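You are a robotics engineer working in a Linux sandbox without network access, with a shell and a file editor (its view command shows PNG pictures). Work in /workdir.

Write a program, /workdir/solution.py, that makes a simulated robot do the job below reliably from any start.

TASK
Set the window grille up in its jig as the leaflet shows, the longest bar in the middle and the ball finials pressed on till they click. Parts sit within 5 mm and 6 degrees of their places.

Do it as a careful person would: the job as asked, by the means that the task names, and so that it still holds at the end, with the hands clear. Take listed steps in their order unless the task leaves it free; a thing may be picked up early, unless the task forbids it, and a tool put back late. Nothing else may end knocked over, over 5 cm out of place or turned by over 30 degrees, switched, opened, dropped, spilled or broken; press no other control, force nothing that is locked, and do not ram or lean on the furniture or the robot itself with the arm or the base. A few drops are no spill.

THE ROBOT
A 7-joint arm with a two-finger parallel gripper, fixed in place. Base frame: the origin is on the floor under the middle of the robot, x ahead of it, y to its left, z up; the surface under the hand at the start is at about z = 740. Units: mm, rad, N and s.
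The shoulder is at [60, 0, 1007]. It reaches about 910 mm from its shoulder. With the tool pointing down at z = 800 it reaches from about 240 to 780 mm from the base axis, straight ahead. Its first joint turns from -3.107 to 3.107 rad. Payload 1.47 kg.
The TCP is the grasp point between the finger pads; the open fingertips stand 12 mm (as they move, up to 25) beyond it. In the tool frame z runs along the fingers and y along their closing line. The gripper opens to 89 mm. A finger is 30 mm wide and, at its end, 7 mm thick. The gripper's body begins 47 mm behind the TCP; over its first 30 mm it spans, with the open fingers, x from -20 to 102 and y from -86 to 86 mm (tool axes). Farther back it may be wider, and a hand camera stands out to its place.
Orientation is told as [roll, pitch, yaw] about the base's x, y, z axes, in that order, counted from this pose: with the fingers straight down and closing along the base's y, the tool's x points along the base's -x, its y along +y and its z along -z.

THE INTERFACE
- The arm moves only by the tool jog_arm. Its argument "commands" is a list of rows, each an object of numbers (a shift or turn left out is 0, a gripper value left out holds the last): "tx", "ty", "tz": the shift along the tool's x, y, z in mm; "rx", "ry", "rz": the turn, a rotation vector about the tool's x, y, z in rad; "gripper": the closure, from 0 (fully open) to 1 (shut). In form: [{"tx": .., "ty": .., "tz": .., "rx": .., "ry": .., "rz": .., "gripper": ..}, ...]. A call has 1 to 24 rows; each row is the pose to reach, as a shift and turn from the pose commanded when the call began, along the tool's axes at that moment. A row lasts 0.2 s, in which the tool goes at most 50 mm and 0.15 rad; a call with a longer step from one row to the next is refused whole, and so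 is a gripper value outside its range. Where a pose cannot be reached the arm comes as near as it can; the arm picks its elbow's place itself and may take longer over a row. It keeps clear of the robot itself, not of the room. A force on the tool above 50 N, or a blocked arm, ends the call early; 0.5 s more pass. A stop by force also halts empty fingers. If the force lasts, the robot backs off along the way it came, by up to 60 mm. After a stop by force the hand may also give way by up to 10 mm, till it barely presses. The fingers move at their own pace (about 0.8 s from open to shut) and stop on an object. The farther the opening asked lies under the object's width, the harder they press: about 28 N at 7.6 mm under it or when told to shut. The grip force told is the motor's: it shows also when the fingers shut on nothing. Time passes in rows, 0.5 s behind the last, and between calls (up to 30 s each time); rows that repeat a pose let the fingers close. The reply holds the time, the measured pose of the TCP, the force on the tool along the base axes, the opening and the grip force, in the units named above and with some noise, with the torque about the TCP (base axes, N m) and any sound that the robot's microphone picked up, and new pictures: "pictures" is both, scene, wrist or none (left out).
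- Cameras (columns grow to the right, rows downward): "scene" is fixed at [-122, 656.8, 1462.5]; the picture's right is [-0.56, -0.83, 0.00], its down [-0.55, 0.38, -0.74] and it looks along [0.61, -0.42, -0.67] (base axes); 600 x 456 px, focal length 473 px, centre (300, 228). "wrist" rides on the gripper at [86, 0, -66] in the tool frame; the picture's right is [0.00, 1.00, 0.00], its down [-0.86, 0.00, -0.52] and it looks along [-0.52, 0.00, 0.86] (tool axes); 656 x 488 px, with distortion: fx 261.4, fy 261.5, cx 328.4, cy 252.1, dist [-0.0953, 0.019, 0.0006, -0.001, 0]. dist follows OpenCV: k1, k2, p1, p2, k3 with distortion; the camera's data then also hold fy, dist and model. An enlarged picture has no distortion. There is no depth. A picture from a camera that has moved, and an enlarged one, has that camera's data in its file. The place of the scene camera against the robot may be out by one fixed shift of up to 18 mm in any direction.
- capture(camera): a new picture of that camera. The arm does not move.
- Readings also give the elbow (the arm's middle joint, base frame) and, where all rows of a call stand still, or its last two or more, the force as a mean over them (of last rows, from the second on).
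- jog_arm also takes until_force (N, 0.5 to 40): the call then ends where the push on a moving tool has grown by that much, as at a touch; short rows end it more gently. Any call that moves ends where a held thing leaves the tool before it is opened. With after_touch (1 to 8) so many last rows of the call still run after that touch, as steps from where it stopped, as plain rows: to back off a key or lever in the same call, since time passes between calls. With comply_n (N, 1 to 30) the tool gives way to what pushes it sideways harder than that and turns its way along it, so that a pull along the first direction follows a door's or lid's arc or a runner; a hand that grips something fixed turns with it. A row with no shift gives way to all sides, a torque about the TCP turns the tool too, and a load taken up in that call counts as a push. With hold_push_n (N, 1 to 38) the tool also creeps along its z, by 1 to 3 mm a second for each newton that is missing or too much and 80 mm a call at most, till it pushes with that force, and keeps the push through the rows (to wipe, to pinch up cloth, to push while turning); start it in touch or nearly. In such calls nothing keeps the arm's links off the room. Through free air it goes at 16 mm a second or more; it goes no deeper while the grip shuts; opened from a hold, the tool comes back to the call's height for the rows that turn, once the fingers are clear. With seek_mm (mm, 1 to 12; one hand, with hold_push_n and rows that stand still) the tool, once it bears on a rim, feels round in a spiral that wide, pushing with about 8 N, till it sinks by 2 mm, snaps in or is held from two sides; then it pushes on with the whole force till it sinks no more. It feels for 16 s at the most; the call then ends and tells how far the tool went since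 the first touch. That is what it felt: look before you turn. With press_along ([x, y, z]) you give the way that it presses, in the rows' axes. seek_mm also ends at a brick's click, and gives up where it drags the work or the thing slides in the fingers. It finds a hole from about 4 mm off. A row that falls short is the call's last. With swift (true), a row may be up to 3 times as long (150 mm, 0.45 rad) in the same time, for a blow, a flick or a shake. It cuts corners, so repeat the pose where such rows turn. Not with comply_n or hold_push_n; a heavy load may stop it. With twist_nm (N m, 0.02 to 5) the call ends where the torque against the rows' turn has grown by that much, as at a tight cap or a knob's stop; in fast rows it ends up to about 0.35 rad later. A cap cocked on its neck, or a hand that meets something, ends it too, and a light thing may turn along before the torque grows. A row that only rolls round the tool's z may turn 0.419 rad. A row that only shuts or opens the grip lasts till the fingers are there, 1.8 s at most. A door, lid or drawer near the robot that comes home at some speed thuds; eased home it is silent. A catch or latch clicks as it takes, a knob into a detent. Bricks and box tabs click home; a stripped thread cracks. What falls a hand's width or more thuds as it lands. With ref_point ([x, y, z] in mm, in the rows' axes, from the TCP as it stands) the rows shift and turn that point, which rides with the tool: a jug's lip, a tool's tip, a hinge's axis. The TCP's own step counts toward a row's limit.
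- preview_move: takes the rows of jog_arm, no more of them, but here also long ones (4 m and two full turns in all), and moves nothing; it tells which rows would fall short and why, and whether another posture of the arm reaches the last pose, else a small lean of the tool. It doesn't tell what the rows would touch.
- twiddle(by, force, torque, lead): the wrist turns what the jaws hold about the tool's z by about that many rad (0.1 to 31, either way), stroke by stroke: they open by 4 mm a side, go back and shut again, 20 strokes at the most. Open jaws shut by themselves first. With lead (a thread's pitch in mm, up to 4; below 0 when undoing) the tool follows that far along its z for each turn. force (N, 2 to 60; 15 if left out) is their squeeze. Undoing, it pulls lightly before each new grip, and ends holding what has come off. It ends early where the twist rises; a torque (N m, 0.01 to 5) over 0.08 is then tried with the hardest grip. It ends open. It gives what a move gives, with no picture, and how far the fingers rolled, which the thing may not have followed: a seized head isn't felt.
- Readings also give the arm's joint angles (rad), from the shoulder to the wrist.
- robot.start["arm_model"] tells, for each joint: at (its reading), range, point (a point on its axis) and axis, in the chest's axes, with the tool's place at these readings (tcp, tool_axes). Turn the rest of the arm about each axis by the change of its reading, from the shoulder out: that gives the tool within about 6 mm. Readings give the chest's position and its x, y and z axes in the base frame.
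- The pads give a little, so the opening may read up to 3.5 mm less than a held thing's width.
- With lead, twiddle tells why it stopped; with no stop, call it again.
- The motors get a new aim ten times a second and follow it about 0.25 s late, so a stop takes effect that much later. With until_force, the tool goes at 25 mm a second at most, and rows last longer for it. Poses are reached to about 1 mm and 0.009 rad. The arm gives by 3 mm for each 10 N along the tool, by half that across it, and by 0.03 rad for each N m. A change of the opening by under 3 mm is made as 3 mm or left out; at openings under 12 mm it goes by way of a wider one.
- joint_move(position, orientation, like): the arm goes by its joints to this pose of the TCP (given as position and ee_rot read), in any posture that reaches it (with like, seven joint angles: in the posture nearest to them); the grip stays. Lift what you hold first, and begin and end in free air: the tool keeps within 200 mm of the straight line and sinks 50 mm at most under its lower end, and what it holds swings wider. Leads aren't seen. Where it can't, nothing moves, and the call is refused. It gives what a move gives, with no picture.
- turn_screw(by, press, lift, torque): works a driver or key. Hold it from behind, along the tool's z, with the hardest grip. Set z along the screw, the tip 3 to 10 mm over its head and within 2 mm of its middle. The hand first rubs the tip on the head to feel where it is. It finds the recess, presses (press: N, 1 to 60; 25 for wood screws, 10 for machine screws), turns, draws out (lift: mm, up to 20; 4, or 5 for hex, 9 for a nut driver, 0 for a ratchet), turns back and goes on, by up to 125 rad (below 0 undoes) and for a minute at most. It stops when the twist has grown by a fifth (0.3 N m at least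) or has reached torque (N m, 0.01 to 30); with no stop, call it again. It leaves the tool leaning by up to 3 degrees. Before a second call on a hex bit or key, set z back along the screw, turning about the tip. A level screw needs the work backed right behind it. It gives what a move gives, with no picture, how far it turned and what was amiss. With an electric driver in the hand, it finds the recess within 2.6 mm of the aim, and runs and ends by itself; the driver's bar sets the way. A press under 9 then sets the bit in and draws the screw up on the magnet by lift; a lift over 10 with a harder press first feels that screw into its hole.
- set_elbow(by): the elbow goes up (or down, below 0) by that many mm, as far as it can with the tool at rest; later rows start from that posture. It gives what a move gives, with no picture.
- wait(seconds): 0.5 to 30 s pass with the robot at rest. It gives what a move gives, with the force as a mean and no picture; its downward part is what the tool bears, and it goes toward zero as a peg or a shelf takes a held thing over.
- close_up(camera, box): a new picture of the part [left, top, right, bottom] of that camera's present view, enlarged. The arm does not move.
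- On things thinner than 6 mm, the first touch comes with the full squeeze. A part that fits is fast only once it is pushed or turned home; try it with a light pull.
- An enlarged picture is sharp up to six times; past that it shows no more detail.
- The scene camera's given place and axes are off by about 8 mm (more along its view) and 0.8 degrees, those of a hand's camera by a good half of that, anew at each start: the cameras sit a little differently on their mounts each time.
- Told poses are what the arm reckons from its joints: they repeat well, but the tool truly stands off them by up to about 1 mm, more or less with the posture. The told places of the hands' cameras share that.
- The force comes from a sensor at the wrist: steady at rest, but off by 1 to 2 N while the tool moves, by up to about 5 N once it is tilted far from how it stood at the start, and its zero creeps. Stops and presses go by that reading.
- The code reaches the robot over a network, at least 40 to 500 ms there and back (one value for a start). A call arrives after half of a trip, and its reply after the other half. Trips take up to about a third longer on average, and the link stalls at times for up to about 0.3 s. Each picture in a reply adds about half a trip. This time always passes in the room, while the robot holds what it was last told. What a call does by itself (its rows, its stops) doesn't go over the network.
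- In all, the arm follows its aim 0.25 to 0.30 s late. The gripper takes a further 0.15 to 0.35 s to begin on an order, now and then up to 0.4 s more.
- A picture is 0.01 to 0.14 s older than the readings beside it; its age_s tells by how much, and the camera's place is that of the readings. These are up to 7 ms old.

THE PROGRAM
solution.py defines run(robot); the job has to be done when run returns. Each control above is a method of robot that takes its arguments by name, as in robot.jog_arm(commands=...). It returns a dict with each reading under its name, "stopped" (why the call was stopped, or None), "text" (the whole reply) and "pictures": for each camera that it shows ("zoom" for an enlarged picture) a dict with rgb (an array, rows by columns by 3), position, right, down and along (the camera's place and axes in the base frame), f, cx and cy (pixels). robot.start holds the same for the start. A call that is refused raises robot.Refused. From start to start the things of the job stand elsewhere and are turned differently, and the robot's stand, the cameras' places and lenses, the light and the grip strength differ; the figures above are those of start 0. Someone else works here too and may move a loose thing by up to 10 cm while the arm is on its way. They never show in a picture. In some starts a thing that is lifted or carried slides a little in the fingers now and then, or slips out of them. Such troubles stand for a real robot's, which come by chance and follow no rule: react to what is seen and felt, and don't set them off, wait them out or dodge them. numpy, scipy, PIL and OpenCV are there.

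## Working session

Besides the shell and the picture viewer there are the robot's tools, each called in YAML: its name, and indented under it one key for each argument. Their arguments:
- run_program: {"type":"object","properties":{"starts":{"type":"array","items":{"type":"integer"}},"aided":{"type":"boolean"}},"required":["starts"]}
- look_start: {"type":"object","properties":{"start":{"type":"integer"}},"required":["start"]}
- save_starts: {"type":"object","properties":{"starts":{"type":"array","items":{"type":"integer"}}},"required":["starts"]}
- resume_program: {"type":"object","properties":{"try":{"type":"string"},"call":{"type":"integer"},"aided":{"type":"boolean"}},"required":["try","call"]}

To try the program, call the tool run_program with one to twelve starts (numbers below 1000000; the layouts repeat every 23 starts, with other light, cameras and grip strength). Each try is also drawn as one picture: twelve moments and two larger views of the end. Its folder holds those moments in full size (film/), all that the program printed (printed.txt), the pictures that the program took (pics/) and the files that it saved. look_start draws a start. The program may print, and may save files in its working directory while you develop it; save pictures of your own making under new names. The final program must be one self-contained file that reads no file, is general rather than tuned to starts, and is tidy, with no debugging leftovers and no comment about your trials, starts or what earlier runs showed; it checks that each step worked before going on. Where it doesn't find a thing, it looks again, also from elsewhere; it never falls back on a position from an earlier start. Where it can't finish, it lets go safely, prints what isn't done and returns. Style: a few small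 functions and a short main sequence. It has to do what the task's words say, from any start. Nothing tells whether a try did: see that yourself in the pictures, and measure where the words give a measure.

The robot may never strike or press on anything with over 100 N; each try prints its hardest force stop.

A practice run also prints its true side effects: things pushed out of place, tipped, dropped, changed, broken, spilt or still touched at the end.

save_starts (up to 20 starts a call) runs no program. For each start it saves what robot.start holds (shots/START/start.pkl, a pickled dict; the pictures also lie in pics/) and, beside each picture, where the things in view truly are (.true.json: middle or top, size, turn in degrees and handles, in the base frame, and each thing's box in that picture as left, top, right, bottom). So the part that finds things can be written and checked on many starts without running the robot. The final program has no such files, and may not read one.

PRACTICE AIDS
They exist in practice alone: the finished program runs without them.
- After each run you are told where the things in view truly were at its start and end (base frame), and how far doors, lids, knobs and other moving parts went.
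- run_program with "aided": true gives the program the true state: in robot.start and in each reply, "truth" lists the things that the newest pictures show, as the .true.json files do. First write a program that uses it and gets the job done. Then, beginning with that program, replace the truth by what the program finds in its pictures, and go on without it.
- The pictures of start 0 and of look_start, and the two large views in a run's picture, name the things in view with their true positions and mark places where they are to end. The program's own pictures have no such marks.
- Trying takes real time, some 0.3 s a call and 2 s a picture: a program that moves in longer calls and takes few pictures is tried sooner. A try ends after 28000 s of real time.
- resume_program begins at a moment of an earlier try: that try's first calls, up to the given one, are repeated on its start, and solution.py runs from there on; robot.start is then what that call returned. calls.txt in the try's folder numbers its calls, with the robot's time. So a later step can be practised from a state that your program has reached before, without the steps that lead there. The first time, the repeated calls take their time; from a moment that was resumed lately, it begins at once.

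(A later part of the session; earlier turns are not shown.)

```bash
cd /workdir && cat src/e_spot.py src/f_plan.py
```

```text
# ---------------------------------------------------------------- spotting things in several pictures

class Hull:
    """How far the views agree that a colour fills the points of a region, from -1 to 1."""

    def __init__(self, views, weights, colour, wood, low, high, cell):
        self.views, self.region, self.images, self.levels = views, (low, high, cell), [], {}
        for view, weight in zip(views, weights):
            likeness = view.likeness(colour, wood)
            self.images.append(np.dstack([np.minimum(likeness, 1.5 * likeness) * weight, weight]).astype('f4'))

    def level(self, z):
        if z not in self.levels:
            total = sum(view.onto(image, *self.region, z) for view, image in zip(self.views, self.images))
            self.levels[z] = np.maximum(total[..., 0] / np.maximum(total[..., 1], 1), -1)
        return self.levels[z]


@functools.cache
def stencil(kind, rest):
    """Points in a thing and points around it as it rests on the bench, on a few levels."""
    T, gap = kind.rests[rest], 1.6 * kind.cell
    if kind is LEAFLET:
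        rises, across = np.arange(0, 200, 18), np.arange(-195, 200, 30)
        front, sides = grid([-10, -18, -26], across, [0]), grid([0], [-240, -225, 225, 240], rises)
        return apply(T, grid([0], across, rises)).round(), np.r_[front, apply(T, sides)].round()
    skin = apply(T, kind.shape.skin)
    low, high = skin.min(0), skin.max(0)
    bottom = max(low[2], JIG_TOP * (high[2] > 100))
    heights = np.arange(3 * ((high[2] - 1) // 3), bottom, -3 * np.ceil((high[2] - bottom) / 24))
    points = grid(*(np.arange(low[k] - 2 * gap, high[k] + 2 * gap, kind.cell / 3) for k in (0, 1)),
                  np.r_[heights[0] + 9 * np.arange(1, 3), heights])
    points = np.random.default_rng(0).permutation(points)[:60000]
    solid = kind.shape.holds(apply(inverse(T), points))
    away = cKDTree(skin).query(points, distance_upper_bound=2 * gap)[0]
    return points[solid][:160], points[~solid & (away > gap) & (away < 2 * gap)][:160]


def spot(kind, hull, height, allowed):
    """Scores and poses for things of this kind in their rests; allowed tells at which places they can be."""
    low, _, cell = hull.region
    found = []
    for rest, T in enumerate(kind.rests):
        inner, outer = stencil(kind, rest)
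        points = np.r_[inner, outer]
        heights, storey = np.unique(points[:, 2], return_inverse=True)
        radii = np.linalg.norm(points[:, :2], axis=1)
        pad, core = int(radii.max() / cell) + 2, radii[:len(inner)].argmin()
        volume = np.pad([hull.level(height + z) for z in heights], ((0, 0), (pad, pad), (pad, pad)))
        near = np.ones((2 * int(max(radii[core], kind.shape.size / 16) / cell + 1) + 1,) * 2)
        cells = np.argwhere(cv2.dilate(hull.level(height + inner[core, 2]), near) > 0.2)
        cells = cells[allowed(low + cells * cell)]
        starts = (cells + pad) @ [volume.shape[2], 1]
        yaws = np.linspace(0, 360, int(4 * radii.max() / cell), endpoint=False)
        scores = np.zeros((len(yaws), len(cells)), 'f4')
        for yaw, score in zip(yaws, scores):
            x, y, _ = np.round(apply(turn('z', yaw), points) / cell).astype(int).T
            steps = (storey * volume.shape[1] + x) * volume.shape[2] + y
            likely = volume.ravel()[steps[:20, None] + starts].mean(0) > 0.1
            values = volume.ravel()[steps[:, None] + starts[likely]]
            score[likely] = values[:len(inner)].mean(0) - values[len(inner):].clip(0).mean(0)
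        found += [(score - 0.03 * rest, shift(*low + at * cell, height) @ turn('z', yaws[k]) @ T)
                  for score, k, at in zip(scores.max(0), scores.argmax(0), cells) if score > 0.1]
    return found


def rummage(kind, hull, height, allowed):
    """Like spot, for a part that may lie at any slant: draws poses at random and improves the best of them."""
    luck, shape, (low, _, cell) = np.random.default_rng(0), kind.shape, hull.region
    levels = [hull.level(height + z) for z in np.arange(0, shape.size + 50, cell)]
    volume, corner = np.pad(np.dstack(levels), 1, constant_values=-1), np.r_[low, height] - cell
    filled = corner + cell * np.argwhere(volume > 0.5)
    filled = filled[allowed(filled[:, :2])]
    if not len(filled):
        return []
    centre, extent = (shape.low + shape.high) / 2, shape.high - shape.low
    cloud = luck.uniform(shape.low - 4 * cell, shape.high + 4 * cell, (6000, 3))
    solid, away = shape.holds(cloud), shape.tree.query(cloud)[0] / cell
    inner, outer = cloud[solid] - centre, cloud[~solid & (away > 1.6) & (away < 3.2)] - centre
    play = np.r_[6 / np.linalg.norm(extent * (1 - np.eye(3)), axis=1), np.sqrt(extent) / 3]

    def score(poses, count):
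        cells = np.round((apply(poses, np.r_[inner[:count], outer[:count]]) - corner) / cell).astype(int)
        values = volume[tuple(cells.clip(0, np.array(volume.shape) - 1).T)]
        return values[:count].mean(0) - values[count:].clip(0).mean(0)

    poses = pose(Rotation.from_quat(luck.normal(size=(40000, 4))).as_matrix(), luck.choice(filled, 40000))
    poses = poses @ pose(p=-luck.choice(inner, 40000))
    poses = poses[np.argsort(-score(poses, 20))[:250]]
    scores = score(poses, 70)
    for wild in np.geomspace(2.5, 0.3, 300):
        jolts = luck.normal(0, wild * play, (len(poses), 6))
        tries = poses @ pose(matrix(jolts[:, :3]), jolts[:, 3:])
        better = (values := score(tries, 70)) > scores
        poses[better], scores[better] = tries[better], values[better]
    return list(zip(scores, poses @ shift(*-centre)))


def clash(a, b):
    """Whether two things would take up the same room."""
    if np.linalg.norm(a.place - b.place) > a.shape.size + b.shape.size:
        return False
    points = apply(inverse(b.T), a.points[:200])
    margin = 2 * a.kind.cell
    return np.mean(b.shape.tree.query(points, distance_upper_bound=margin)[0] < margin) > 0.3


class Bench:
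    """What is known of the workplace: the bench itself, and the things that are fixed, loose or mounted."""

    def __init__(self, views, height):
        sheet = ((250, -400), (700, 600), 6, height)
        tints = np.concatenate([v.onto(v.tint, *sheet)[v.onto(v.uncovered(), *sheet) > 0.99] for v in views])
        self.wood = np.median(tints[np.abs(tints - np.median(tints, 0))[:, 0] < 0.12], 0)
        self.mount, self.height = np.eye(4), height
        self.fixtures, self.loose, self.mounted, self.mistakes = [], [], [], []
        self.find_top(views)

    @property
    def things(self):
        return self.fixtures + self.loose + self.mounted

    def terrain(self, more=(), without=()):
        return Terrain([thing for thing in self.things + list(more) if thing not in without], self.height)

    def hazards(self, *more):
        """The terrain with all that may be there though it is not known to be."""
        unsure = any(self.missing(kind) for kind in BARS)
        racks = [Thing(GRILLE, thing.T) for thing in self.fixtures if thing.kind is BAR_RACK and unsure]
        return self.terrain([*more, *racks, *self.mistakes[-4:]])

    def around(self, thing):
        return [other for other in self.things if other is not thing]

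    def gauge(self, views):
        """Finds out how the camera sits on the hand and where exactly the bench's top is."""
        self.mount, self.height = calibrate(views, self.wood, self.height)
        for view in views:
            view.T = view.told @ self.mount
        self.find_top(views)

    def find_top(self, views):
        """Maps how far each place lies inside the bench's edge."""
        weights = [view.uncovered() * self.sharpness(view) for view in views]
        hull = Hull(views, weights, 'wood', self.wood, MAP_LOW, MAP_HIGH, 5.0)
        wood = cv2.medianBlur((hull.level(self.height) > 0.15).astype('u1'), 7)
        wood = cv2.morphologyEx(wood, cv2.MORPH_OPEN, cv2.getStructuringElement(cv2.MORPH_ELLIPSE, (11, 11)))
        outlines = cv2.findContours(wood, cv2.RETR_EXTERNAL, cv2.CHAIN_APPROX_SIMPLE)[0]
        if not outlines:
            raise Trouble('no bench is to be seen')
        corners = cv2.boxPoints(cv2.minAreaRect(max(outlines, key=cv2.contourArea))).round().astype('i4')
        self.top = 5 * cv2.distanceTransform(cv2.fillConvexPoly(0 * wood, corners, 1), cv2.DIST_L2, 5)

    def sharpness(self, view):
        return np.minimum(500 ** 2 / ((view.floor_points(self.height) - view.eye) ** 2).sum(2), 1).astype('f4')

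    def cells(self, places):
        cells = np.clip(np.round((places[..., :2] - MAP_LOW) / 5), 0, np.array(self.top.shape) - 1).astype(int)
        return cells[..., 0], cells[..., 1]

    def inset(self, places):
        return self.top[self.cells(places)]

    def dismiss(self, thing):
        """Strikes off a thing that turned out not to be there."""
        (self.loose if thing.kind.grips else self.fixtures).remove(thing)
        self.mistakes.append(thing)

    def free_rests(self, kind, shoulder):
        """Ways for a part to lie on the clearest patches of the bench that are not behind the jig, best first."""
        free, rests = (self.top > 0).astype('u1'), []
        for thing in self.things:
            for far in (1, 1.15, 1.3, 1.45) if thing.kind is JIG else [1]:
                free[self.cells(shoulder + (thing.points - shoulder) * far)] = 0
        room = (5 * cv2.distanceTransform(free, cv2.DIST_L2, 5)).clip(0, 90)
        places = np.insert(MAP_LOW + 20 * np.argwhere(free[::4, ::4]), 2, self.height, 1)
        for T, yaw in itertools.product([T for T in kind.rests if Thing(kind, T).foot[2] < 1], range(0, 360, 30)):
            part = Thing(kind, turn('z', yaw) @ shift(*-Thing(kind, T).middle[:2]) @ T)
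            clear = room[self.cells(places[:, None] + part.points[:60])].min(1)
            merit = clear - ((np.linalg.norm((places - shoulder)[:, :2], axis=1) - 480) / 22) ** 2 - 1e3 * (clear < 15)
            for _ in range(3):
                best = merit.argmax()
                rests.append((merit[best], Thing(kind, shift(*places[best]) @ part.T)))
                merit[np.linalg.norm(places - places[best], axis=1) < 100] = -np.inf
        return [rest for merit, rest in sorted(rests, key=lambda entry: -entry[0]) if merit > -100]

    def missing(self, kind):
        return STOCK[kind] - sum(thing.kind is kind for thing in self.things)

    def find(self, views, scene=None):
        """Looks in the views for all that is missing; round the scene of a mishap parts may lie at any slant."""
        cells = np.argwhere(self.top)
        low, high = MAP_LOW + 5 * cells.min(0), MAP_LOW + 5 * cells.max(0)
        for colour, kinds in itertools.groupby(filter(self.missing, STOCK), lambda kind: kind.colour):
            known, kinds = [thing for thing in self.things if thing.kind.colour != 'pale'], list(kinds)
            weights = (view.uncovered(known) * self.sharpness(view)
                       * (colour == 'paper' or self.inset(view.floor_points(self.height)) > 5) for view in views)
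            hull = Hull(views, weights, colour, self.wood, low, high, min(kind.cell for kind in kinds))
            for kind in kinds:
                (self.loose if kind.grips else self.fixtures).extend(self.best(kind, hull, scene))
            del hull
            self.leave_out_leaflet()

    def leave_out_leaflet(self):
        """Strikes the patch under and behind the leaflet off the map of the bench."""
        patch = grid(np.arange(-10, 400, 3), np.arange(-240, 240, 3), [0])
        for leaflet in (thing for thing in self.fixtures if thing.kind is LEAFLET):
            self.top[self.cells(leaflet.place + apply(turn('z', heading(leaflet.T[:3, 2])), patch))] = 0

    def possible(self, places):
        return (self.inset(places) > 8) & (np.hypot(*places.T) < 1100)

    def best(self, kind, hull, scene):
        """The likeliest things of one kind, as many as are missing, told by their colour and then by their edges."""
        taken = [thing for thing in self.things if (thing.kind.colour == 'pale') == (kind.colour == 'pale')]
        mistakes, count, rated = [thing for thing in self.mistakes if thing.kind is kind], self.missing(kind), []
        found = spot(kind, hull, self.height, self.possible)
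        if scene is not None and kind.grips:
            slanted = rummage(kind, hull, self.height, lambda places: self.possible(places) & (
                np.linalg.norm(places - scene[:2], axis=1) < 150 + kind.shape.size))
            found += [(score - (0.1 if len(mistakes) % 2 else 0.35), T) for score, T in slanted]
        for score, T in sorted(found, key=lambda entry: -entry[0]):
            thing = Thing(kind, T)
            if len(rated) == count + 2 + len(mistakes) or (score < 0.25 and kind.grips):
                break
            if not any(clash(thing, other) for other in taken):
                taken.append(Thing(kind, T))
                yaw = min(25, np.degrees(2.6 * kind.cell / kind.shape.size))
                views = sorted(hull.views, key=lambda view: view.remoteness(thing))[:5]
                match = fit(thing, views, self.things, (0.7 * kind.cell, 0.7 * kind.cell, 1.5), (0.5, 0.5, yaw))
                rated.append((score + match - 0.25 * sum(clash(thing, other) for other in mistakes), thing))
        return [thing for _, thing in sorted(rated, key=lambda entry: -entry[0])[:count]]


# ---------------------------------------------------------------- keeping clear of things

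class Terrain:
    """The heights of all that stands in the way, widened by margins of 1.5, 3, 6, 12 and 24 mm."""

    def __init__(self, things, height):
        tops, levels = np.zeros(((MAP_HIGH - MAP_LOW) / 1.5).astype(int), 'f4'), []
        self.height, self.last = height, np.array(tops.shape) - 1
        for thing in things:
            points = apply(thing.T, thing.shape.skin)
            np.maximum.at(tops, self.cells(points), points[:, 2].astype('f4'))
        for step in range(1, 17):
            tops = cv2.dilate(tops, cv2.getStructuringElement((cv2.MORPH_CROSS, cv2.MORPH_RECT)[step % 2], (3, 3)))
            if step in (1, 2, 4, 8, 16):
                levels.append(np.maximum(tops + 0.6 * step, height + 0.6))
        self.levels = np.dstack(levels)

    def cells(self, points):
        return tuple(np.moveaxis(np.clip(np.round((points[..., :2] - MAP_LOW) / 1.5), 0, self.last).astype(int), -1, 0))

    def depths(self, points):
        """How far each point lies under each of the levels."""
        return self.levels[self.cells(points)] - points[..., 2:]

    def headroom(self, points):
        """How far the points have to rise before they can travel, also over small parts that have strayed."""
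        return max(self.depths(points)[..., 3].max(), self.height + 55 - points[..., 2].min())

    def crowding(self, points):
        """How hemmed in the points are: infinitely, if they would hit something."""
        counts = (self.depths(points) > 0).sum(0)
        return np.inf if counts[0] else np.sqrt(counts[1:]) @ [0.5, 0.12, 0.04, 0.015]


class Pilot(Arm):
    """An arm that finds its own way; load holds points on the carried part, in the tool's frame."""

    def __init__(self, robot):
        super().__init__(robot)
        self.load, self.wrist = np.zeros((0, 3)), robot.start['pictures']['wrist']
        self.camera, self.luck = inverse(self.at) @ camera_pose(self.wrist), np.random.default_rng(0)

    @property
    def points(self):
        width = round(self.opening)
        return np.r_[envelope() if width > 80 else hand_points(width, width), self.load]

    def apart(self, points):
        """Whether the points keep away from the robot's own column."""
        return np.linalg.norm(points[..., :2] - self.kin.shoulder[:2], axis=-1).min() > 110

    def links_free(self, q, terrain):
        around = np.array([[0, 0, -60], [40, 0, -40], [-40, 0, -40], [0, 40, -40], [0, -40, -40]])
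        return terrain.depths(self.kin.links(q)[:, :, None] + around)[..., 4].max((1, 2)) < 0

    def rate(self, poses, points, terrain, rise=0.0):
        """The posture for each pose of the tool, and the cost of getting there from rise mm above."""
        costs, highs, postures = np.full(len(poses), np.inf), np.array(poses), np.zeros((len(poses), 7))
        for k, (T, spots) in enumerate(zip(poses, itertools.cycle(points))):
            if T[2, 2] < -0.25 and self.apart(spots := apply(T, spots)):
                costs[k] = terrain.crowding(spots) + 1 + T[2, 2]
                highs[k, 2, 3] += max(rise, terrain.headroom(spots[::3]) + 12)
        free = np.isfinite(costs)
        if free.any():
            postures[free], strain = self.kin.solve(np.array(poses)[free])
            above, reached = self.kin.follow(highs[free], postures[free])
            reached &= self.links_free(postures[free], terrain)
            costs[free] += np.where(reached, np.maximum(strain, self.kin.strain(above)), np.inf)
        return postures, costs

    def passable(self, a, b, terrain):
        """Whether the arm can go by its joints from one posture to the other."""
        for step in (0.2, 0.02):
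            postures = np.linspace(a, b, int(np.abs(a - b).max() / step) + 2)
            points = apply(self.kin.forward(postures)[0], self.points[::3])
            if terrain.headroom(points) > 0 or not self.apart(points) or not self.links_free(postures, terrain).all():
                return False
        return True

    def exits(self, T, q, terrain, winding):
        """Ways out of a pose, as the pose straight above it to begin with and the postures to go through from there."""
        least = max(terrain.headroom(apply(T, self.points)) + 12, 0)
        poses = np.array([shift(z=least + more) @ T for more in (0, 50, 110, 180)])
        postures, reached = self.kin.follow(poses, np.tile(q, (len(poses), 1)))
        exits = [(T, [q]) for T, q in zip(poses[reached], postures[reached])] or [(T, [q])]
        if winding:
            T, (q,) = exits[-1]
            inward = unit((self.kin.shoulder - T[:3, 3]) * [1, 1, 0])
            goals = np.array([shift(*UP * up + inward * pull) @ T for up in (0, 50, 120, 200, 300)
                              for pull in (0, 80, 200, -100)])
            postures, reached = self.kin.follow(goals, np.tile(q, (len(goals), 1)), 8, 10)
            others = np.clip(q + self.luck.normal(0, 0.35, (40, 7)), self.kin.low, self.kin.high)
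            others = others[self.kin.forward(others)[0][:, 2, 3] > T[2, 3] + 40]
            exits += [(T, [q, via]) for via in np.r_[postures[reached], others] if self.passable(q, via, terrain)]
        return exits

    def routes(self, T, q, terrain):
        """Free ways to the pose, as the pose to rise to and the postures to go through, the short ones first."""
        for winding in (False, True):
            ways = itertools.product(self.exits(self.aim, self.q, terrain, winding), self.exits(T, q, terrain, winding))
            for (leave, out), (_, back) in sorted(ways, key=lambda way: np.linalg.norm(
                    np.diff([self.q, *way[0][1], *way[1][1][::-1], q], axis=0), axis=1).sum()):
                if self.passable(out[-1], back[-1], terrain):
                    yield leave, out[1:] + back[::-1]

    def slide(self, T, speed):
        if np.abs(self.aim - T).max() > 0.02 and not self.jog(T, speed):
            raise Trouble('the hand was stopped on its way')

    def rise(self, terrain):
        """Lifts the tool straight up until it is clear of everything."""
        lift = terrain.headroom(apply(self.at, self.points)) + 12
        self.slide(shift(z=lift * (lift > 5)) @ self.aim, 100)

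    def spread(self, width, terrain):
        """Lifts the empty hand until the fingers are free to move, and sets them to that opening."""
        if (lift := terrain.headroom(apply(self.at, envelope()))) > -7:
            self.jog(shift(z=lift + 12) @ self.aim, 100)
        if abs(self.opening - width) > 1:
            self.set_fingers(width)

    def skim(self, T, q, terrain):
        """Carries the load to a place over this pose, gently and no higher than need be, if the arm can go that way."""
        poses = self.kin.forward(np.linspace(self.q, q, 21))[0]
        strides = np.array([twist(a, b) for a, b in zip(poses, poses[1:])]) / np.repeat([20, 0.08], 3)
        postures = np.linspace(self.q, q, int(20 * np.linalg.norm(strides, axis=1).max()) + 2)
        poses, order = self.kin.forward(postures)[0], np.arange(len(postures))
        floors = poses[:, 2, 3] + [terrain.headroom(points) + 12 for points in apply(poses, self.points)]
        floors[-1] = max(floors[-1], T[2, 3])
        poses[:, 2, 3] = (floors - 30 * (np.abs(order - order[:, None]) - 1).clip(0)).max(1)
        postures, reached = self.kin.follow(poses, postures)
        smooth = np.abs(np.diff(postures, axis=0)).max() < 0.25 and np.abs(postures[:, 5]).min() > 0.15
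        free = self.links_free(postures, terrain).all() and self.apart(apply(poses, self.points[::3]))
        if reached.all() and smooth and free:
            self.slide(poses[0], 100)
            self.trail(poses[1:])

    def go(self, T, q, terrain):
        """Takes the tool to a pose, in a posture like q, over the top of all that is in between."""
        if len(self.load):
            self.skim(T, q, terrain)
        for leave, postures in self.routes(T, q, terrain):
            if leave[2, 3] > self.aim[2, 3] + 3:
                self.slide(leave, 100)
            for posture in postures:
                if np.abs(posture - self.q).max() > 0.015:
                    self.swing(posture)
            return self.slide(T, 80)
        raise Trouble('there is no free way for the arm')

    def settle(self, T):
        """Nudges the tool until it is measured at this pose."""
        for _ in range(2):
            if not self.jog(T @ inverse(self.at) @ self.aim, 40, rest=1):
                raise Trouble('the hand was stopped on its way')

    def face(self, point, sight, distance, terrain):
        """Brings the camera to look at a point from about that far, as nearly along sight as it can."""
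        poses = np.array([hand(yaw, tilt) for yaw in range(0, 360, 15) for tilt in range(-45, 61, 15)] * 3)
        cameras, extra = poses @ self.camera, np.repeat([0, 50, 120], len(poses) // 3)
        sights = cameras[:, :3, :3] @ unit(np.array([0, -0.15, 1]))
        poses[:, :3, 3] = point - sights * (distance + extra[:, None]) - cameras[:, :3, 3]
        lines = point - sights[:, None] * np.linspace(45, distance, 25)[:, None]
        blind = (terrain.depths(lines)[..., 1] > 0).any(1)
        wishes = 6 * np.linalg.norm(sights - unit(sight), axis=1) + extra / 80 + 2.5 * blind
        best = wishes.argsort()[:120]
        postures, costs = self.rate(poses[best], [np.r_[self.points[::2], self.points[::6] + [0, 0, 20]]], terrain)
        k = np.argmin(costs + wishes[best])
        if not np.isfinite(costs[k]):
            raise Trouble('there is nowhere to look from')
        self.go(poses[best][k], postures[k], terrain)

    def view(self, mount=np.eye(4), points=None):
        """A picture of the wrist camera, enlarged round the points if there are any."""
        self.pause()
        if points is None:
            return View(self.call('capture', camera='wrist')['pictures']['wrist'], self.at, self.opening, mount)
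        seen = apply(inverse(self.at @ self.camera @ mount), points)
        seen = np.c_[np.clip(seen[:, :2] / seen[:, 2:].clip(1), -1.4, 1.4), np.ones(len(seen))]
        still, distortion = np.zeros(3), np.array(self.wrist['dist'])
        pixels = cv2.projectPoints(seen, still, still, lens(self.wrist), distortion)[0][:, 0]
        size = np.array(self.wrist['rgb'].shape[1::-1])
        half = size / 2 * np.clip(((np.ptp(pixels, axis=0) + 40) / size).max(), 0.17, 0.8)
        middle = np.clip((pixels.min(0) + pixels.max(0)) / 2, half, size - half)
        box = np.r_[middle - half, middle + half].round().astype(int).tolist()
        return View(self.call('close_up', camera='wrist', box=box)['pictures']['zoom'], self.at, self.opening, mount)
```

```bash
cd /workdir && cat src/g_work.py src/h_main.py
```

```text
# ---------------------------------------------------------------- handling the parts

SURE_MATCH, FAIR_MATCH = 0.45, 0.28
HOVER, MOST_SURVEYS = 32, 30


def spiral(step):
    """A small level shift that is a little wider and goes another way at each step."""
    return shift(*apply(turn('z', 137.5 * step), [np.sqrt(step), 0, 0]))


class Seat:
    """Where a part is to go: its pose against a guide, if there is one, and how far above that it may be let go."""

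    def __init__(self, kind, T, guide=None, drop=4.0):
        self.kind, self.offset, self.guide, self.drop, self.part = kind, T, guide, drop, None

    @property
    def T(self):
        return self.guide.T @ self.offset if self.guide else self.offset

    def raised(self, height):
        return shift(*height * (self.guide.T[:3, 2] if self.guide else UP)) @ self.T

    def entry(self, terrain):
        """How far above its seat the part hangs free."""
        return terrain.depths(apply(self.T, self.kind.shape.skin))[:, 0].max() + 4


class Fitter:
    """Finds the parts, takes them and sets them in their seats; part is the one in the hand."""

    def __init__(self, robot):
        self.arm, self.bench, self.part = Pilot(robot), None, None
        self.setbacks, self.surveys, self.urgent = 0, 0, []

    # Looking

    def tour(self, stops, terrain, mount):
        """Pictures from stops given as (bearing, distance, height, yaw, tilt) round the shoulder."""
        views = []
        for bearing, distance, height, yaw, tilt in stops:
            T = shift(*self.arm.kin.shoulder[:2]) @ turn('z', bearing) @ shift(distance, 0, height) @ hand(yaw, tilt)
            postures, costs = self.arm.rate([T], [self.arm.points], terrain)
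            if np.isfinite(costs[0]):
                self.arm.go(T, postures[0], terrain)
                views.append(self.arm.view(mount))
        return views

    def survey(self):
        """Looks the whole bench over for all that is missing, from other places each time."""
        known, self.surveys = self.bench is not None, self.surveys + 1
        if self.surveys > MOST_SURVEYS:
            raise Trouble('looking further is of no use')
        terrain = self.bench.hazards() if known and not self.bench.missing(LEAFLET) else Terrain([], 950)
        mount, offset = (self.bench.mount, self.arm.luck.uniform(-12, 12)) if known else (np.eye(4), 0)
        self.arm.spread(89, terrain)
        views = self.tour([(a + offset, 420, 1220, 0, 30) for a in (-40, 0, 40, 80)], terrain, mount)
        bench = self.bench or Bench(views, 740.0)
        bearings = [a + offset for a in range(132, -133, -12)
                    if bench.inset(apply(turn('z', a + offset), [520, 0, 0]) + self.arm.kin.shoulder) > 50]
        looks = itertools.cycle([(540, 1060, 35, 30), (370, 1060, 65, 15), (540, 1060, -35, 30), (370, 1060, -65, 15)])
        views += self.tour([(a, *look) for a, look in zip(bearings, looks)], terrain, mount)
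        if not known:
            bench.gauge(views)
        bench.find(views, self.arm.scene)
        self.bench = bench

    def look(self, thing, bearing, slant):
        """A close picture of the thing, seen toward that bearing and so many degrees off the vertical."""
        sight = apply(turn('z', bearing) @ turn('y', -slant), -UP)
        self.arm.face(thing.middle, sight, 170 + 0.4 * thing.shape.size, self.bench.hazards(thing))
        return self.arm.view(self.bench.mount, np.r_[thing.points + 10, thing.points - 10])

    def examine(self, thing):
        """Takes the thing's exact pose from two close pictures; False if it is not there."""
        others, outward = self.bench.around(thing), heading(thing.place - self.arm.kin.shoulder)
        self.arm.spread(89, self.bench.terrain())
        views = [self.look(thing, outward + side, 30) for side in (-55, 55)]
        yaw, loose = min(12, 500 / thing.shape.size), thing in self.bench.loose
        rise, lean = (3, yaw / 4) if loose else (0.1, 0.02)
        fit_likeliest(thing, views, others, (3, 3, rise), (lean, lean, yaw))
        if loose and not thing.socketed:
            search(thing, views, others, self.bench.height)
        match = fit_likeliest(thing, views, others, (1, 1, rise / 3), (lean, lean, yaw / 2))
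        singly = [fit(Thing(thing.kind, thing.T), [view], others, (0.8, 0.8, 0.8), (0.1, 0.1, 0.1)) for view in views]
        match = max(match, np.mean(singly))
        if loose:
            match = credible(thing, match, views, others, self.bench.height)
        thing.examined = match > thing.kind.sure and (thing.kind not in BARS or self.find_tenon(thing, views))
        return thing.examined

    def find_tenon(self, bar, views):
        """Whether the bar's tenon is seen where it should be; a fallen bar may have it at the other end."""
        others, outward, still = self.bench.around(bar), heading(bar.place - self.arm.kin.shoulder), (0.01, 0.01, 0.01)
        if bar.socketed:
            return fit(Thing(TENON, bar.T), views, others, (0.7, 0.7, 1.5), still) > TENON.sure
        ends = [Thing(TENON, bar.T), Thing(TENON, bar.T @ shift(z=bar.shape.low[2] - 11) @ turn('x', 180))]
        matches = [fit(end, [self.look(end, outward + side, 20) for side in (-55, 55)], others, (1, 1, 6), still, end.T)
                   for end in ends]
        bar.T = ends[np.argmax(matches)].T
        return max(matches) > TENON.sure

    def stock(self, kind):
        """The unmounted things of a kind, each seen from close by; looks round again while any is missing."""
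        bench = self.bench
        pool = bench.loose if kind.grips else bench.fixtures
        for surveys in range(5):
            if surveys:
                self.survey()
            for thing in [thing for thing in pool if thing.kind is kind and not thing.examined]:
                if not self.examine(thing):
                    bench.dismiss(thing)
            if not bench.missing(kind):
                break
        things = [thing for thing in pool if thing.kind is kind]
        if not things:
            raise Trouble(f'no {kind.name} is to be found')
        return things

    def take_stock(self):
        """Finds all the parts and fixtures."""
        for kind in STOCK:
            if kind is not LEAFLET:
                with contextlib.suppress(Trouble):
                    self.stock(kind)
        self.find_urgent()

    # Planning

    def placings(self, seat, holds, terrain, slack=0.0):
        """For each hold the cost, the part's spin and the posture of the best way into the seat."""
        ways = [(k, spin, drop, shift(z=drop) @ T) for k, hold in enumerate(holds)
                for spin, T in zip(seat.kind.spins, seat.T @ seat.kind.spins @ inverse(hold.held))
                if T[2, 2] < -0.25 and (drop := hold.shortfall(T, terrain)) <= seat.drop + slack]
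        entry = seat.entry(terrain)
        postures, costs = self.arm.rate([way[3] for way in ways], [holds[way[0]].points for way in ways], terrain,
                                        entry + HOVER)
        best, foot = [(np.inf, None, None)] * len(holds), Thing(seat.kind, seat.T).foot
        for (k, spin, drop, T), q, cost in zip(ways, postures, costs):
            sight = np.linspace((T @ self.arm.camera)[:3, 3], foot, 40) + UP * (entry + 12)
            cost += 2 * np.sqrt(drop) + 3 * max(T[2, 0] - 0.3, 0) + 3 * (terrain.depths(sight)[:, 1] > 0).any()
            best[k] = min(best[k], (cost, spin, q), key=lambda way: way[0])
        return best

    def takings(self, thing, more=(), without=()):
        """Ways to take hold of the thing, as (cost, thing, grip, the tool's pose, posture)."""
        terrain, ways, parts = self.bench.terrain(more, [thing, *without]), [], thing.T @ thing.kind.spins
        for grip in thing.kind.grips:
            tools = parts @ inverse(grip.held)
            askew = np.abs(np.arccos(parts[:, 2, 2].clip(-1, 1)) - np.arccos(grip.attitude[2, 2]))
            level = np.abs(tools[:, 2, 1]) < np.abs(tools[:, 2, 1]).min() + np.maximum(1.2 * askew, 0.12)
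            for T in tools[level & (askew < 0.9) & (tools[:, 2, 2] < -0.25)]:
                if (drop := grip.shortfall(T, terrain)) < 3:
                    ways.append((grip, drop, shift(z=drop) @ T))
        postures, costs = self.arm.rate([way[2] for way in ways], [way[0].points for way in ways], terrain, 70)
        return [(cost + grip.cost + drop / 2, thing, grip, T, q)
                for (grip, drop, T), q, cost in zip(ways, postures, costs) if np.isfinite(cost)]

    def plans(self, takings, seat):
        """Those of the takings that bring the part into the seat, best first."""
        grips = list(dict.fromkeys(way[2] for way in takings))
        terrain = self.bench.terrain(without=[way[1] for way in takings])
        onward = {grip: way[0] for grip, way in zip(grips, self.placings(seat, grips, terrain))}
        plans = [(cost + onward[way[1]] + self.arm.luck.uniform(0, self.setbacks) - 5 * (way[0] in self.urgent), *way)
                 for cost, *way in takings if np.isfinite(onward[way[1]])]
        return sorted(plans, key=lambda plan: plan[0])

    def stopover(self, takings, rests):
        """The best of the takings that bring the part to the first of these rests that it can get to, and its seat."""
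        for rest in rests:
            if plans := self.plans(takings, seat := Seat(rest.kind, rest.T, drop=7 if rest.kind is RAIL else 4)):
                return plans[0][1:], seat
        raise Trouble('a part cannot be taken hold of')

    def aside(self, thing):
        """A way to take the thing to a clear patch of the bench, and its seat there."""
        return self.stopover(self.takings(thing), self.bench.free_rests(thing.kind, self.arm.kin.shoulder))

    def blocker(self, things):
        """A loose part that keeps the fingers from one of the things."""
        for thing, other in itertools.product(things, self.bench.loose):
            near = other is not thing and cdist(thing.points, other.points).min() < 40
            if near and self.takings(thing, without=[other]) and self.examine(other):
                return other
        raise Trouble(f'the {things[0].kind.name} cannot be taken hold of')

    def choose(self, things, seat):
        """A way to take a part, and where to: into the seat, else onto the bench for a better grip or for room."""
        things = [thing for thing in things if np.linalg.norm((thing.T - seat.T)[:2, 3]) < 25] or things
        takings = [way for thing in things for way in self.takings(thing)]
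        if not takings:
            return self.aside(self.blocker(things))
        if plans := self.plans(takings, seat):
            return plans[0][1:], seat
        rests = self.bench.free_rests(seat.kind, self.arm.kin.shoulder)
        later = self.plans([way for rest in rests[:24] for way in self.takings(rest)], seat)
        return self.stopover(takings, dict.fromkeys([plan[1] for plan in later] + rests))

    def find_urgent(self):
        """Notes the parts that can be got at now, but hardly once the bars stand in the jig."""
        bars = [thing for thing in self.bench.loose if thing.kind in BARS]
        grille = [Thing(GRILLE, self.stock(JIG)[0].T)]
        self.urgent = [thing for thing in self.bench.loose if thing not in bars
                       and (later := len(self.takings(thing, grille, bars))) < 4 and len(self.takings(thing)) > later]

    # Handling

    def take(self, thing, hold, T, q):
        """Takes hold of the thing with the tool at T and lifts it clear."""
        arm, bench, terrain = self.arm, self.bench, self.bench.terrain()
        arm.spread(hold.width + SLACK, terrain)
        arm.go(shift(z=55) @ T, q, terrain)
        before, thing.examined = thing.T, False
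        view = arm.view(bench.mount, thing.points)
        yaw = min(3, 200 / thing.shape.size)
        if fit(thing, [view], bench.around(thing), (1.5, 1.5, 0.4), (0.5, 0.5, yaw)) < thing.kind.sure:
            thing.T = before
            raise Trouble(f'the {thing.kind.name} is not where it was')
        T = thing.T @ inverse(before) @ T
        arm.settle(shift(z=arm.at[2, 3] - T[2, 3]) @ T)
        arm.jog(shift(z=T[2, 3] - arm.at[2, 3]) @ arm.aim, 20, until_force=6)
        if arm.at[2, 3] > T[2, 3] + 2:
            raise Trouble(f'the fingers do not get round the {thing.kind.name}')
        arm.set_fingers(0)
        if not self.grips(hold.width):
            arm.set_fingers(hold.width + SLACK)
            bench.dismiss(thing)
            raise Trouble(f'the fingers missed the {thing.kind.name}')
        bench.loose.remove(thing)
        self.part, self.origin, self.taken_at = thing, Seat(thing.kind, thing.T, drop=12), (T, q)
        self.hold = Hold(hold.held, hold.width)
        self.carry(inverse(arm.at) @ thing.T)
        arm.jog(shift(z=10) @ arm.aim, 25)
        arm.rise(bench.terrain())
        self.check_hold(arm.view(bench.mount, apply(arm.at, arm.load)))

    def grips(self, width):
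        return width - 4.5 < self.arm.opening < width + 6

    def carry(self, held):
        self.hold.held, self.arm.load = held, apply(held, self.part.shape.sample)

    def check_hold(self, *views):
        """Makes sure that the part is still in the fingers, and takes its pose there from the views."""
        part, at = self.part, self.arm.at
        views, roll, pads = [view.carried(at) for view in views], 4 if part.kind is FINIAL else 0.3, at @ shift(z=14)

        def guess(play, doubt, jolt=np.eye(4)):
            thing, swing = Thing(part.kind, jolt @ at @ self.hold.held), play * np.clip(200 / part.shape.size, 1, 3)
            return fit(thing, views, self.bench.things, (play, 0.5, play), (roll, swing, roll), pads) - doubt, thing.T

        if not self.grips(self.hold.width):
            raise Trouble(f'the {part.kind.name} has slipped out')
        guesses = [guess(0.4, 0), guess(1.5, 0.025), guess(6, 0.06)]
        guesses += [guess(2, 0.035, shift(z=-slide)) for slide in (6, 12, 18, 24)]
        if max(match for match, _ in guesses) < SURE_MATCH:
            guesses += [guess(5, 0.1, pads @ turn('y', angle) @ inverse(pads)) for angle in range(-90, 91, 10)]
        match, T = max(guesses, key=lambda entry: entry[0])
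        if match < FAIR_MATCH:
            raise Trouble(f'the {part.kind.name} is not seen in the fingers')
        part.T = T
        self.carry(inverse(at) @ T)

    def poised(self, seat, spin, height):
        """The tool's pose, close to the present one, that holds the part so high over its seat."""
        T = seat.raised(height) @ spin @ inverse(self.hold.held)
        if np.linalg.norm(rotvec(self.arm.aim[:3, :3].T @ T[:3, :3])) > 0.4:
            raise Trouble(f'the {seat.kind.name} has turned in the fingers')
        return T

    def line_up(self, seat, spin, height):
        """Looks at the part and at its guide from two heights over the seat, until they are seen to be in line."""
        arm, guide, views = self.arm, seat.guide, []
        home = guide and guide.T
        for above in (HOVER, 12, 22, 6):
            before = self.poised(seat, spin, height + above)
            arm.jog(before, 80)
            target = seat.raised(height - 30)[:3, 3] + [[-15], [15]]
            views = views[-1:] + [arm.view(self.bench.mount, np.r_[apply(arm.at, arm.load), target])]
            self.check_hold(*views)
            if len(views) < 2:
                continue
            if guide:
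                guide.T, lean = home, 0.8 if guide.kind in BARS else 0.05
                if fit(guide, views, self.bench.around(guide) + [self.part], (0.8, 0.8, 0.3), (lean, lean, 0.2),
                       shift(*guide.foot)) < FAIR_MATCH:
                    guide.T = home
            after = self.poised(seat, spin, height + above)
            if np.linalg.norm(apply(after, arm.load) - apply(before, arm.load), axis=1).max() < 5:
                return

    def lower(self, T, engaged):
        """Lowers the tool to T, feeling round where it sticks less than engaged mm from there.

        False if the part does not get there, nor so far in that it cannot but follow its guide when let go.
        """
        arm = self.arm
        bias, lowest, pecks = inverse(arm.at) @ arm.aim, np.inf, 0
        while pecks < 8:
            aside = spiral(max(pecks - 1, 0))
            if pecks > 1:
                arm.jog(shift(z=2) @ arm.aim, 20)
                arm.jog(aside @ shift(z=arm.at[2, 3] - T[2, 3]) @ T @ bias, 20)
            arm.jog(aside @ shift(z=-1.5) @ T @ bias, 15, until_force=14 if pecks else 7)
            left = arm.at[2, 3] - T[2, 3]
            if left < 3 or not self.grips(self.hold.width) or (pecks and left > engaged):
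                break
            pecks, lowest = 1 if left < lowest - 5 else pecks + 1, min(lowest, left)
        if left >= 3 and self.part.kind is FINIAL and self.grips(self.hold.width):
            arm.seek()
        return arm.at[2, 3] - T[2, 3] < np.clip(engaged - 11, 3, 22) and self.grips(self.hold.width)

    def press(self, clicks):
        """Presses down until the count of clicks heard has passed that number; False if it does not."""
        arm, start, calm = self.arm, self.arm.aim, self.arm.force[2]
        while arm.clicks == clicks and arm.force[2] - calm < 39 and start[2, 3] - arm.aim[2, 3] < 26:
            arm.jog(shift(z=-2.5) @ arm.aim, 10)
        arm.jog(start, 20)
        return arm.clicks > clicks

    def put(self, seat):
        """Sets the held part in the seat, a finial until it clicks, and takes the hand away."""
        arm, terrain, clicks = self.arm, self.bench.terrain(), self.arm.clicks
        cost, spin, q = self.placings(seat, [self.hold], terrain, 2)[0]
        if not np.isfinite(cost):
            raise Trouble(f'the {seat.kind.name} does not go in as it is held')
        entry, snaps = seat.entry(terrain), seat.kind is FINIAL and seat.guide
        arm.go(seat.raised(entry + HOVER) @ spin @ inverse(self.hold.held), q, terrain)
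        for attempt in range(6):
            self.line_up(seat, spin, entry)
            T = self.poised(seat, spin, 0)
            drop = max(self.hold.shortfall(T, terrain), 2.0 if snaps else 0)
            if drop > seat.drop + 3:
                raise Trouble(f'the {seat.kind.name} does not go in as it is held')
            arm.settle(spiral(attempt) @ self.poised(seat, spin, entry))
            if self.lower(spiral(attempt) @ shift(z=drop) @ T, entry - drop - 9) and (not snaps or self.press(clicks)):
                return self.let_go(seat.T)
            arm.jog(shift(z=T[2, 3] + entry - arm.at[2, 3] + 5) @ arm.aim, 30)
        raise Trouble(f'the {seat.kind.name} does not go in')

    def let_go(self, T):
        """Opens the fingers, leaving the part at about this pose."""
        self.arm.jog(shift(z=max(self.arm.at[2, 3] - self.arm.aim[2, 3], 0)) @ self.arm.aim, 20)
        self.arm.set_fingers(self.hold.width + SLACK)
        self.part.T, self.part.examined = T, False
        self.bench.loose.append(self.part)
        self.part, self.arm.load = None, np.zeros((0, 3))
        self.arm.rise(self.bench.terrain())

    def lay_down(self):
        """Lays the held part on a clear patch of the bench."""
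        terrain = self.bench.terrain()
        for rest in self.bench.free_rests(self.part.kind, self.arm.kin.shoulder):
            if np.isfinite(self.placings(seat := Seat(rest.kind, rest.T, drop=10), [self.hold], terrain)[0][0]):
                return self.put(seat)

    def feel_down(self):
        """Lowers a part that hangs askew in the fingers to where it was taken, by feel."""
        arm, terrain, (T, q) = self.arm, self.bench.terrain(), self.taken_at
        arm.load = np.vstack([apply(turn('y', angle), arm.load[::6]) for angle in range(-90, 91, 15)])
        arm.go(shift(z=max(terrain.headroom(apply(T, arm.points)), 0)) @ T, q, terrain)
        arm.jog(shift(z=3) @ T, 25, until_force=6)
        self.let_go(self.origin.T)

    def recover(self):
        """Frees the hand after trouble: a part that is still held goes back where it came from, or on the bench."""
        for way_out in (lambda: self.put(self.origin), self.lay_down, self.feel_down):
            self.arm.pause()
            if self.part and self.arm.opening > 5:
                with contextlib.suppress(Trouble):
                    self.arm.rise(self.bench.terrain())
                    way_out()
        if self.part:
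            self.arm.set_fingers(self.hold.width + 2 * SLACK)
        self.part, self.arm.load = None, np.zeros((0, 3))

    def review(self, radius):
        """Looks anew at the loose parts within this radius of the last work, and for all that is missing."""
        for thing in self.bench.loose * (self.arm.scene is not None):
            if np.linalg.norm((thing.place - self.arm.scene)[:2]) < radius and not self.examine(thing):
                self.bench.dismiss(thing)
        self.take_stock()

    @contextlib.contextmanager
    def attempt(self):
        """Guards a try: after trouble the hand is freed, and what may have been upset is looked at again."""
        try:
            yield
        except Trouble as trouble:
            print(f'Trying again: {trouble}.')
            self.setbacks += 1
            with contextlib.suppress(Trouble):
                self.recover()
                self.review(250 if self.setbacks % 3 else np.inf)

    def sits(self, thing, seat):
        """Whether the thing is seen to sit in its seat."""
        jig = self.stock(JIG)[0]
        outward = heading(jig.T[:3, 1] * np.sign(jig.T[:3, 1] @ (jig.place - self.arm.kin.shoulder)))
        self.arm.spread(89, self.bench.terrain())
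        views, lean = [], min(2.5, 200 / thing.shape.size)
        for side, slant in ((20, 50), (-35, 45), (60, 35)):
            views.append(self.look(Thing(seat.kind, seat.T), outward + side, slant))
            thing.T = seat.T
            match = fit(thing, views, self.bench.around(thing), (1.5, 1.5, 2.5), (lean, lean, lean))
            off = np.abs(thing.points - apply(seat.T, thing.shape.sample)).max(0)
            if match > FAIR_MATCH and off[2] < 3.5 and off[:2].max() < 5.5:
                thing.T = seat.T
                fit(thing, views, self.bench.around(thing), (1.2, 1.2, 0.2), (0.01, 0.01, lean / 2))
                return True
        return False

    def trace(self, thing, seat):
        """Looks along the way into the seat for a part that has not arrived there."""
        for height in np.arange(0, seat.drop, 15):
            thing.T = seat.raised(height)
            if self.examine(thing):
                return
        self.bench.dismiss(thing)

    def make_room(self):
        """Moves the parts that the grille would wall in to the open bench."""
        self.setbacks = 0
        for _ in range(8):
            with self.attempt():
                self.take_stock()
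                if not self.urgent:
                    return
                way, seat = self.aside(self.urgent[self.setbacks % len(self.urgent)])
                self.take(*way)
                self.put(seat)

    def confirm(self, seat):
        """Looks whether the part is still in its seat, and sets one there anew if it is not."""
        if seat.part in self.bench.mounted and not self.sits(seat.part, seat):
            self.bench.mounted.remove(seat.part)
        if seat.part not in self.bench.mounted:
            self.install(seat)

    def install(self, seat, supports=()):
        """Brings a part of the right kind into the seat, trying again after any trouble; returns the part."""
        self.setbacks = 0
        for _ in range(12):
            with self.attempt():
                for support in supports:
                    self.confirm(support)
                (thing, *way), goal = self.choose(self.stock(seat.kind), seat)
                self.take(thing, *way)
                self.put(goal)
                if goal is not seat:
                    continue
                if self.sits(thing, seat):
                    self.bench.loose.remove(thing)
                    self.bench.mounted.append(thing)
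                    seat.part = thing
                    return thing
                self.trace(thing, seat)
        raise Trouble(f'a {seat.kind.name} could not be set in its place')


# ---------------------------------------------------------------- the job

def build(fitter):
    """The leaflet's steps, in their order."""
    fitter.survey()
    fitter.take_stock()
    jig = fitter.stock(JIG)[0]
    base = fitter.install(Seat(RAIL, shift(z=JIG_TOP + 4), jig))
    fitter.make_room()
    bars = {}
    for k, kind in ((0, SHORT_BAR), (4, SHORT_BAR), (1, MEDIUM_BAR), (3, MEDIUM_BAR), (2, LONG_BAR)):
        top = SOCKET_FLOOR - kind.shape.low[2]
        bars[k] = fitter.install(Seat(kind, shift(STATIONS[k], 0, top - JIG_TOP - 4), base))
    for k in (0, 2, 4):
        foot = bars[k].shape.low[2] - SOCKET_FLOOR
        fitter.install(Seat(SLEEVE, shift(z=foot + JIG_TOP + 38), bars[k], drop=85))
    middle = fitter.install(Seat(RAIL, base.T @ shift(z=68), drop=55))
    rings = [Seat(RING, shift(x, 0, 27) @ turn('x', 90), middle) for x in STATIONS[:4] + PITCH / 2]
    for seat in rings:
        fitter.install(seat)
    fitter.install(Seat(RAIL, base.T @ shift(z=122), drop=15), supports=rings)
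    for k in (0, 4, 1, 3, 2):
        fitter.install(Seat(FINIAL, shift(z=12), bars[k]))


def run(robot):
    fitter = Fitter(robot)
    try:
        build(fitter)
    except Trouble as trouble:
        mounted = [thing.kind for thing in fitter.bench.mounted] if fitter.bench else []
        left = [f'{count - mounted.count(kind)} x {kind.name}' for kind, count in STOCK.items()
                if kind.grips and mounted.count(kind) < count]
        print(f'Stopped, as {trouble}. Not mounted: {", ".join(left)}.')
```

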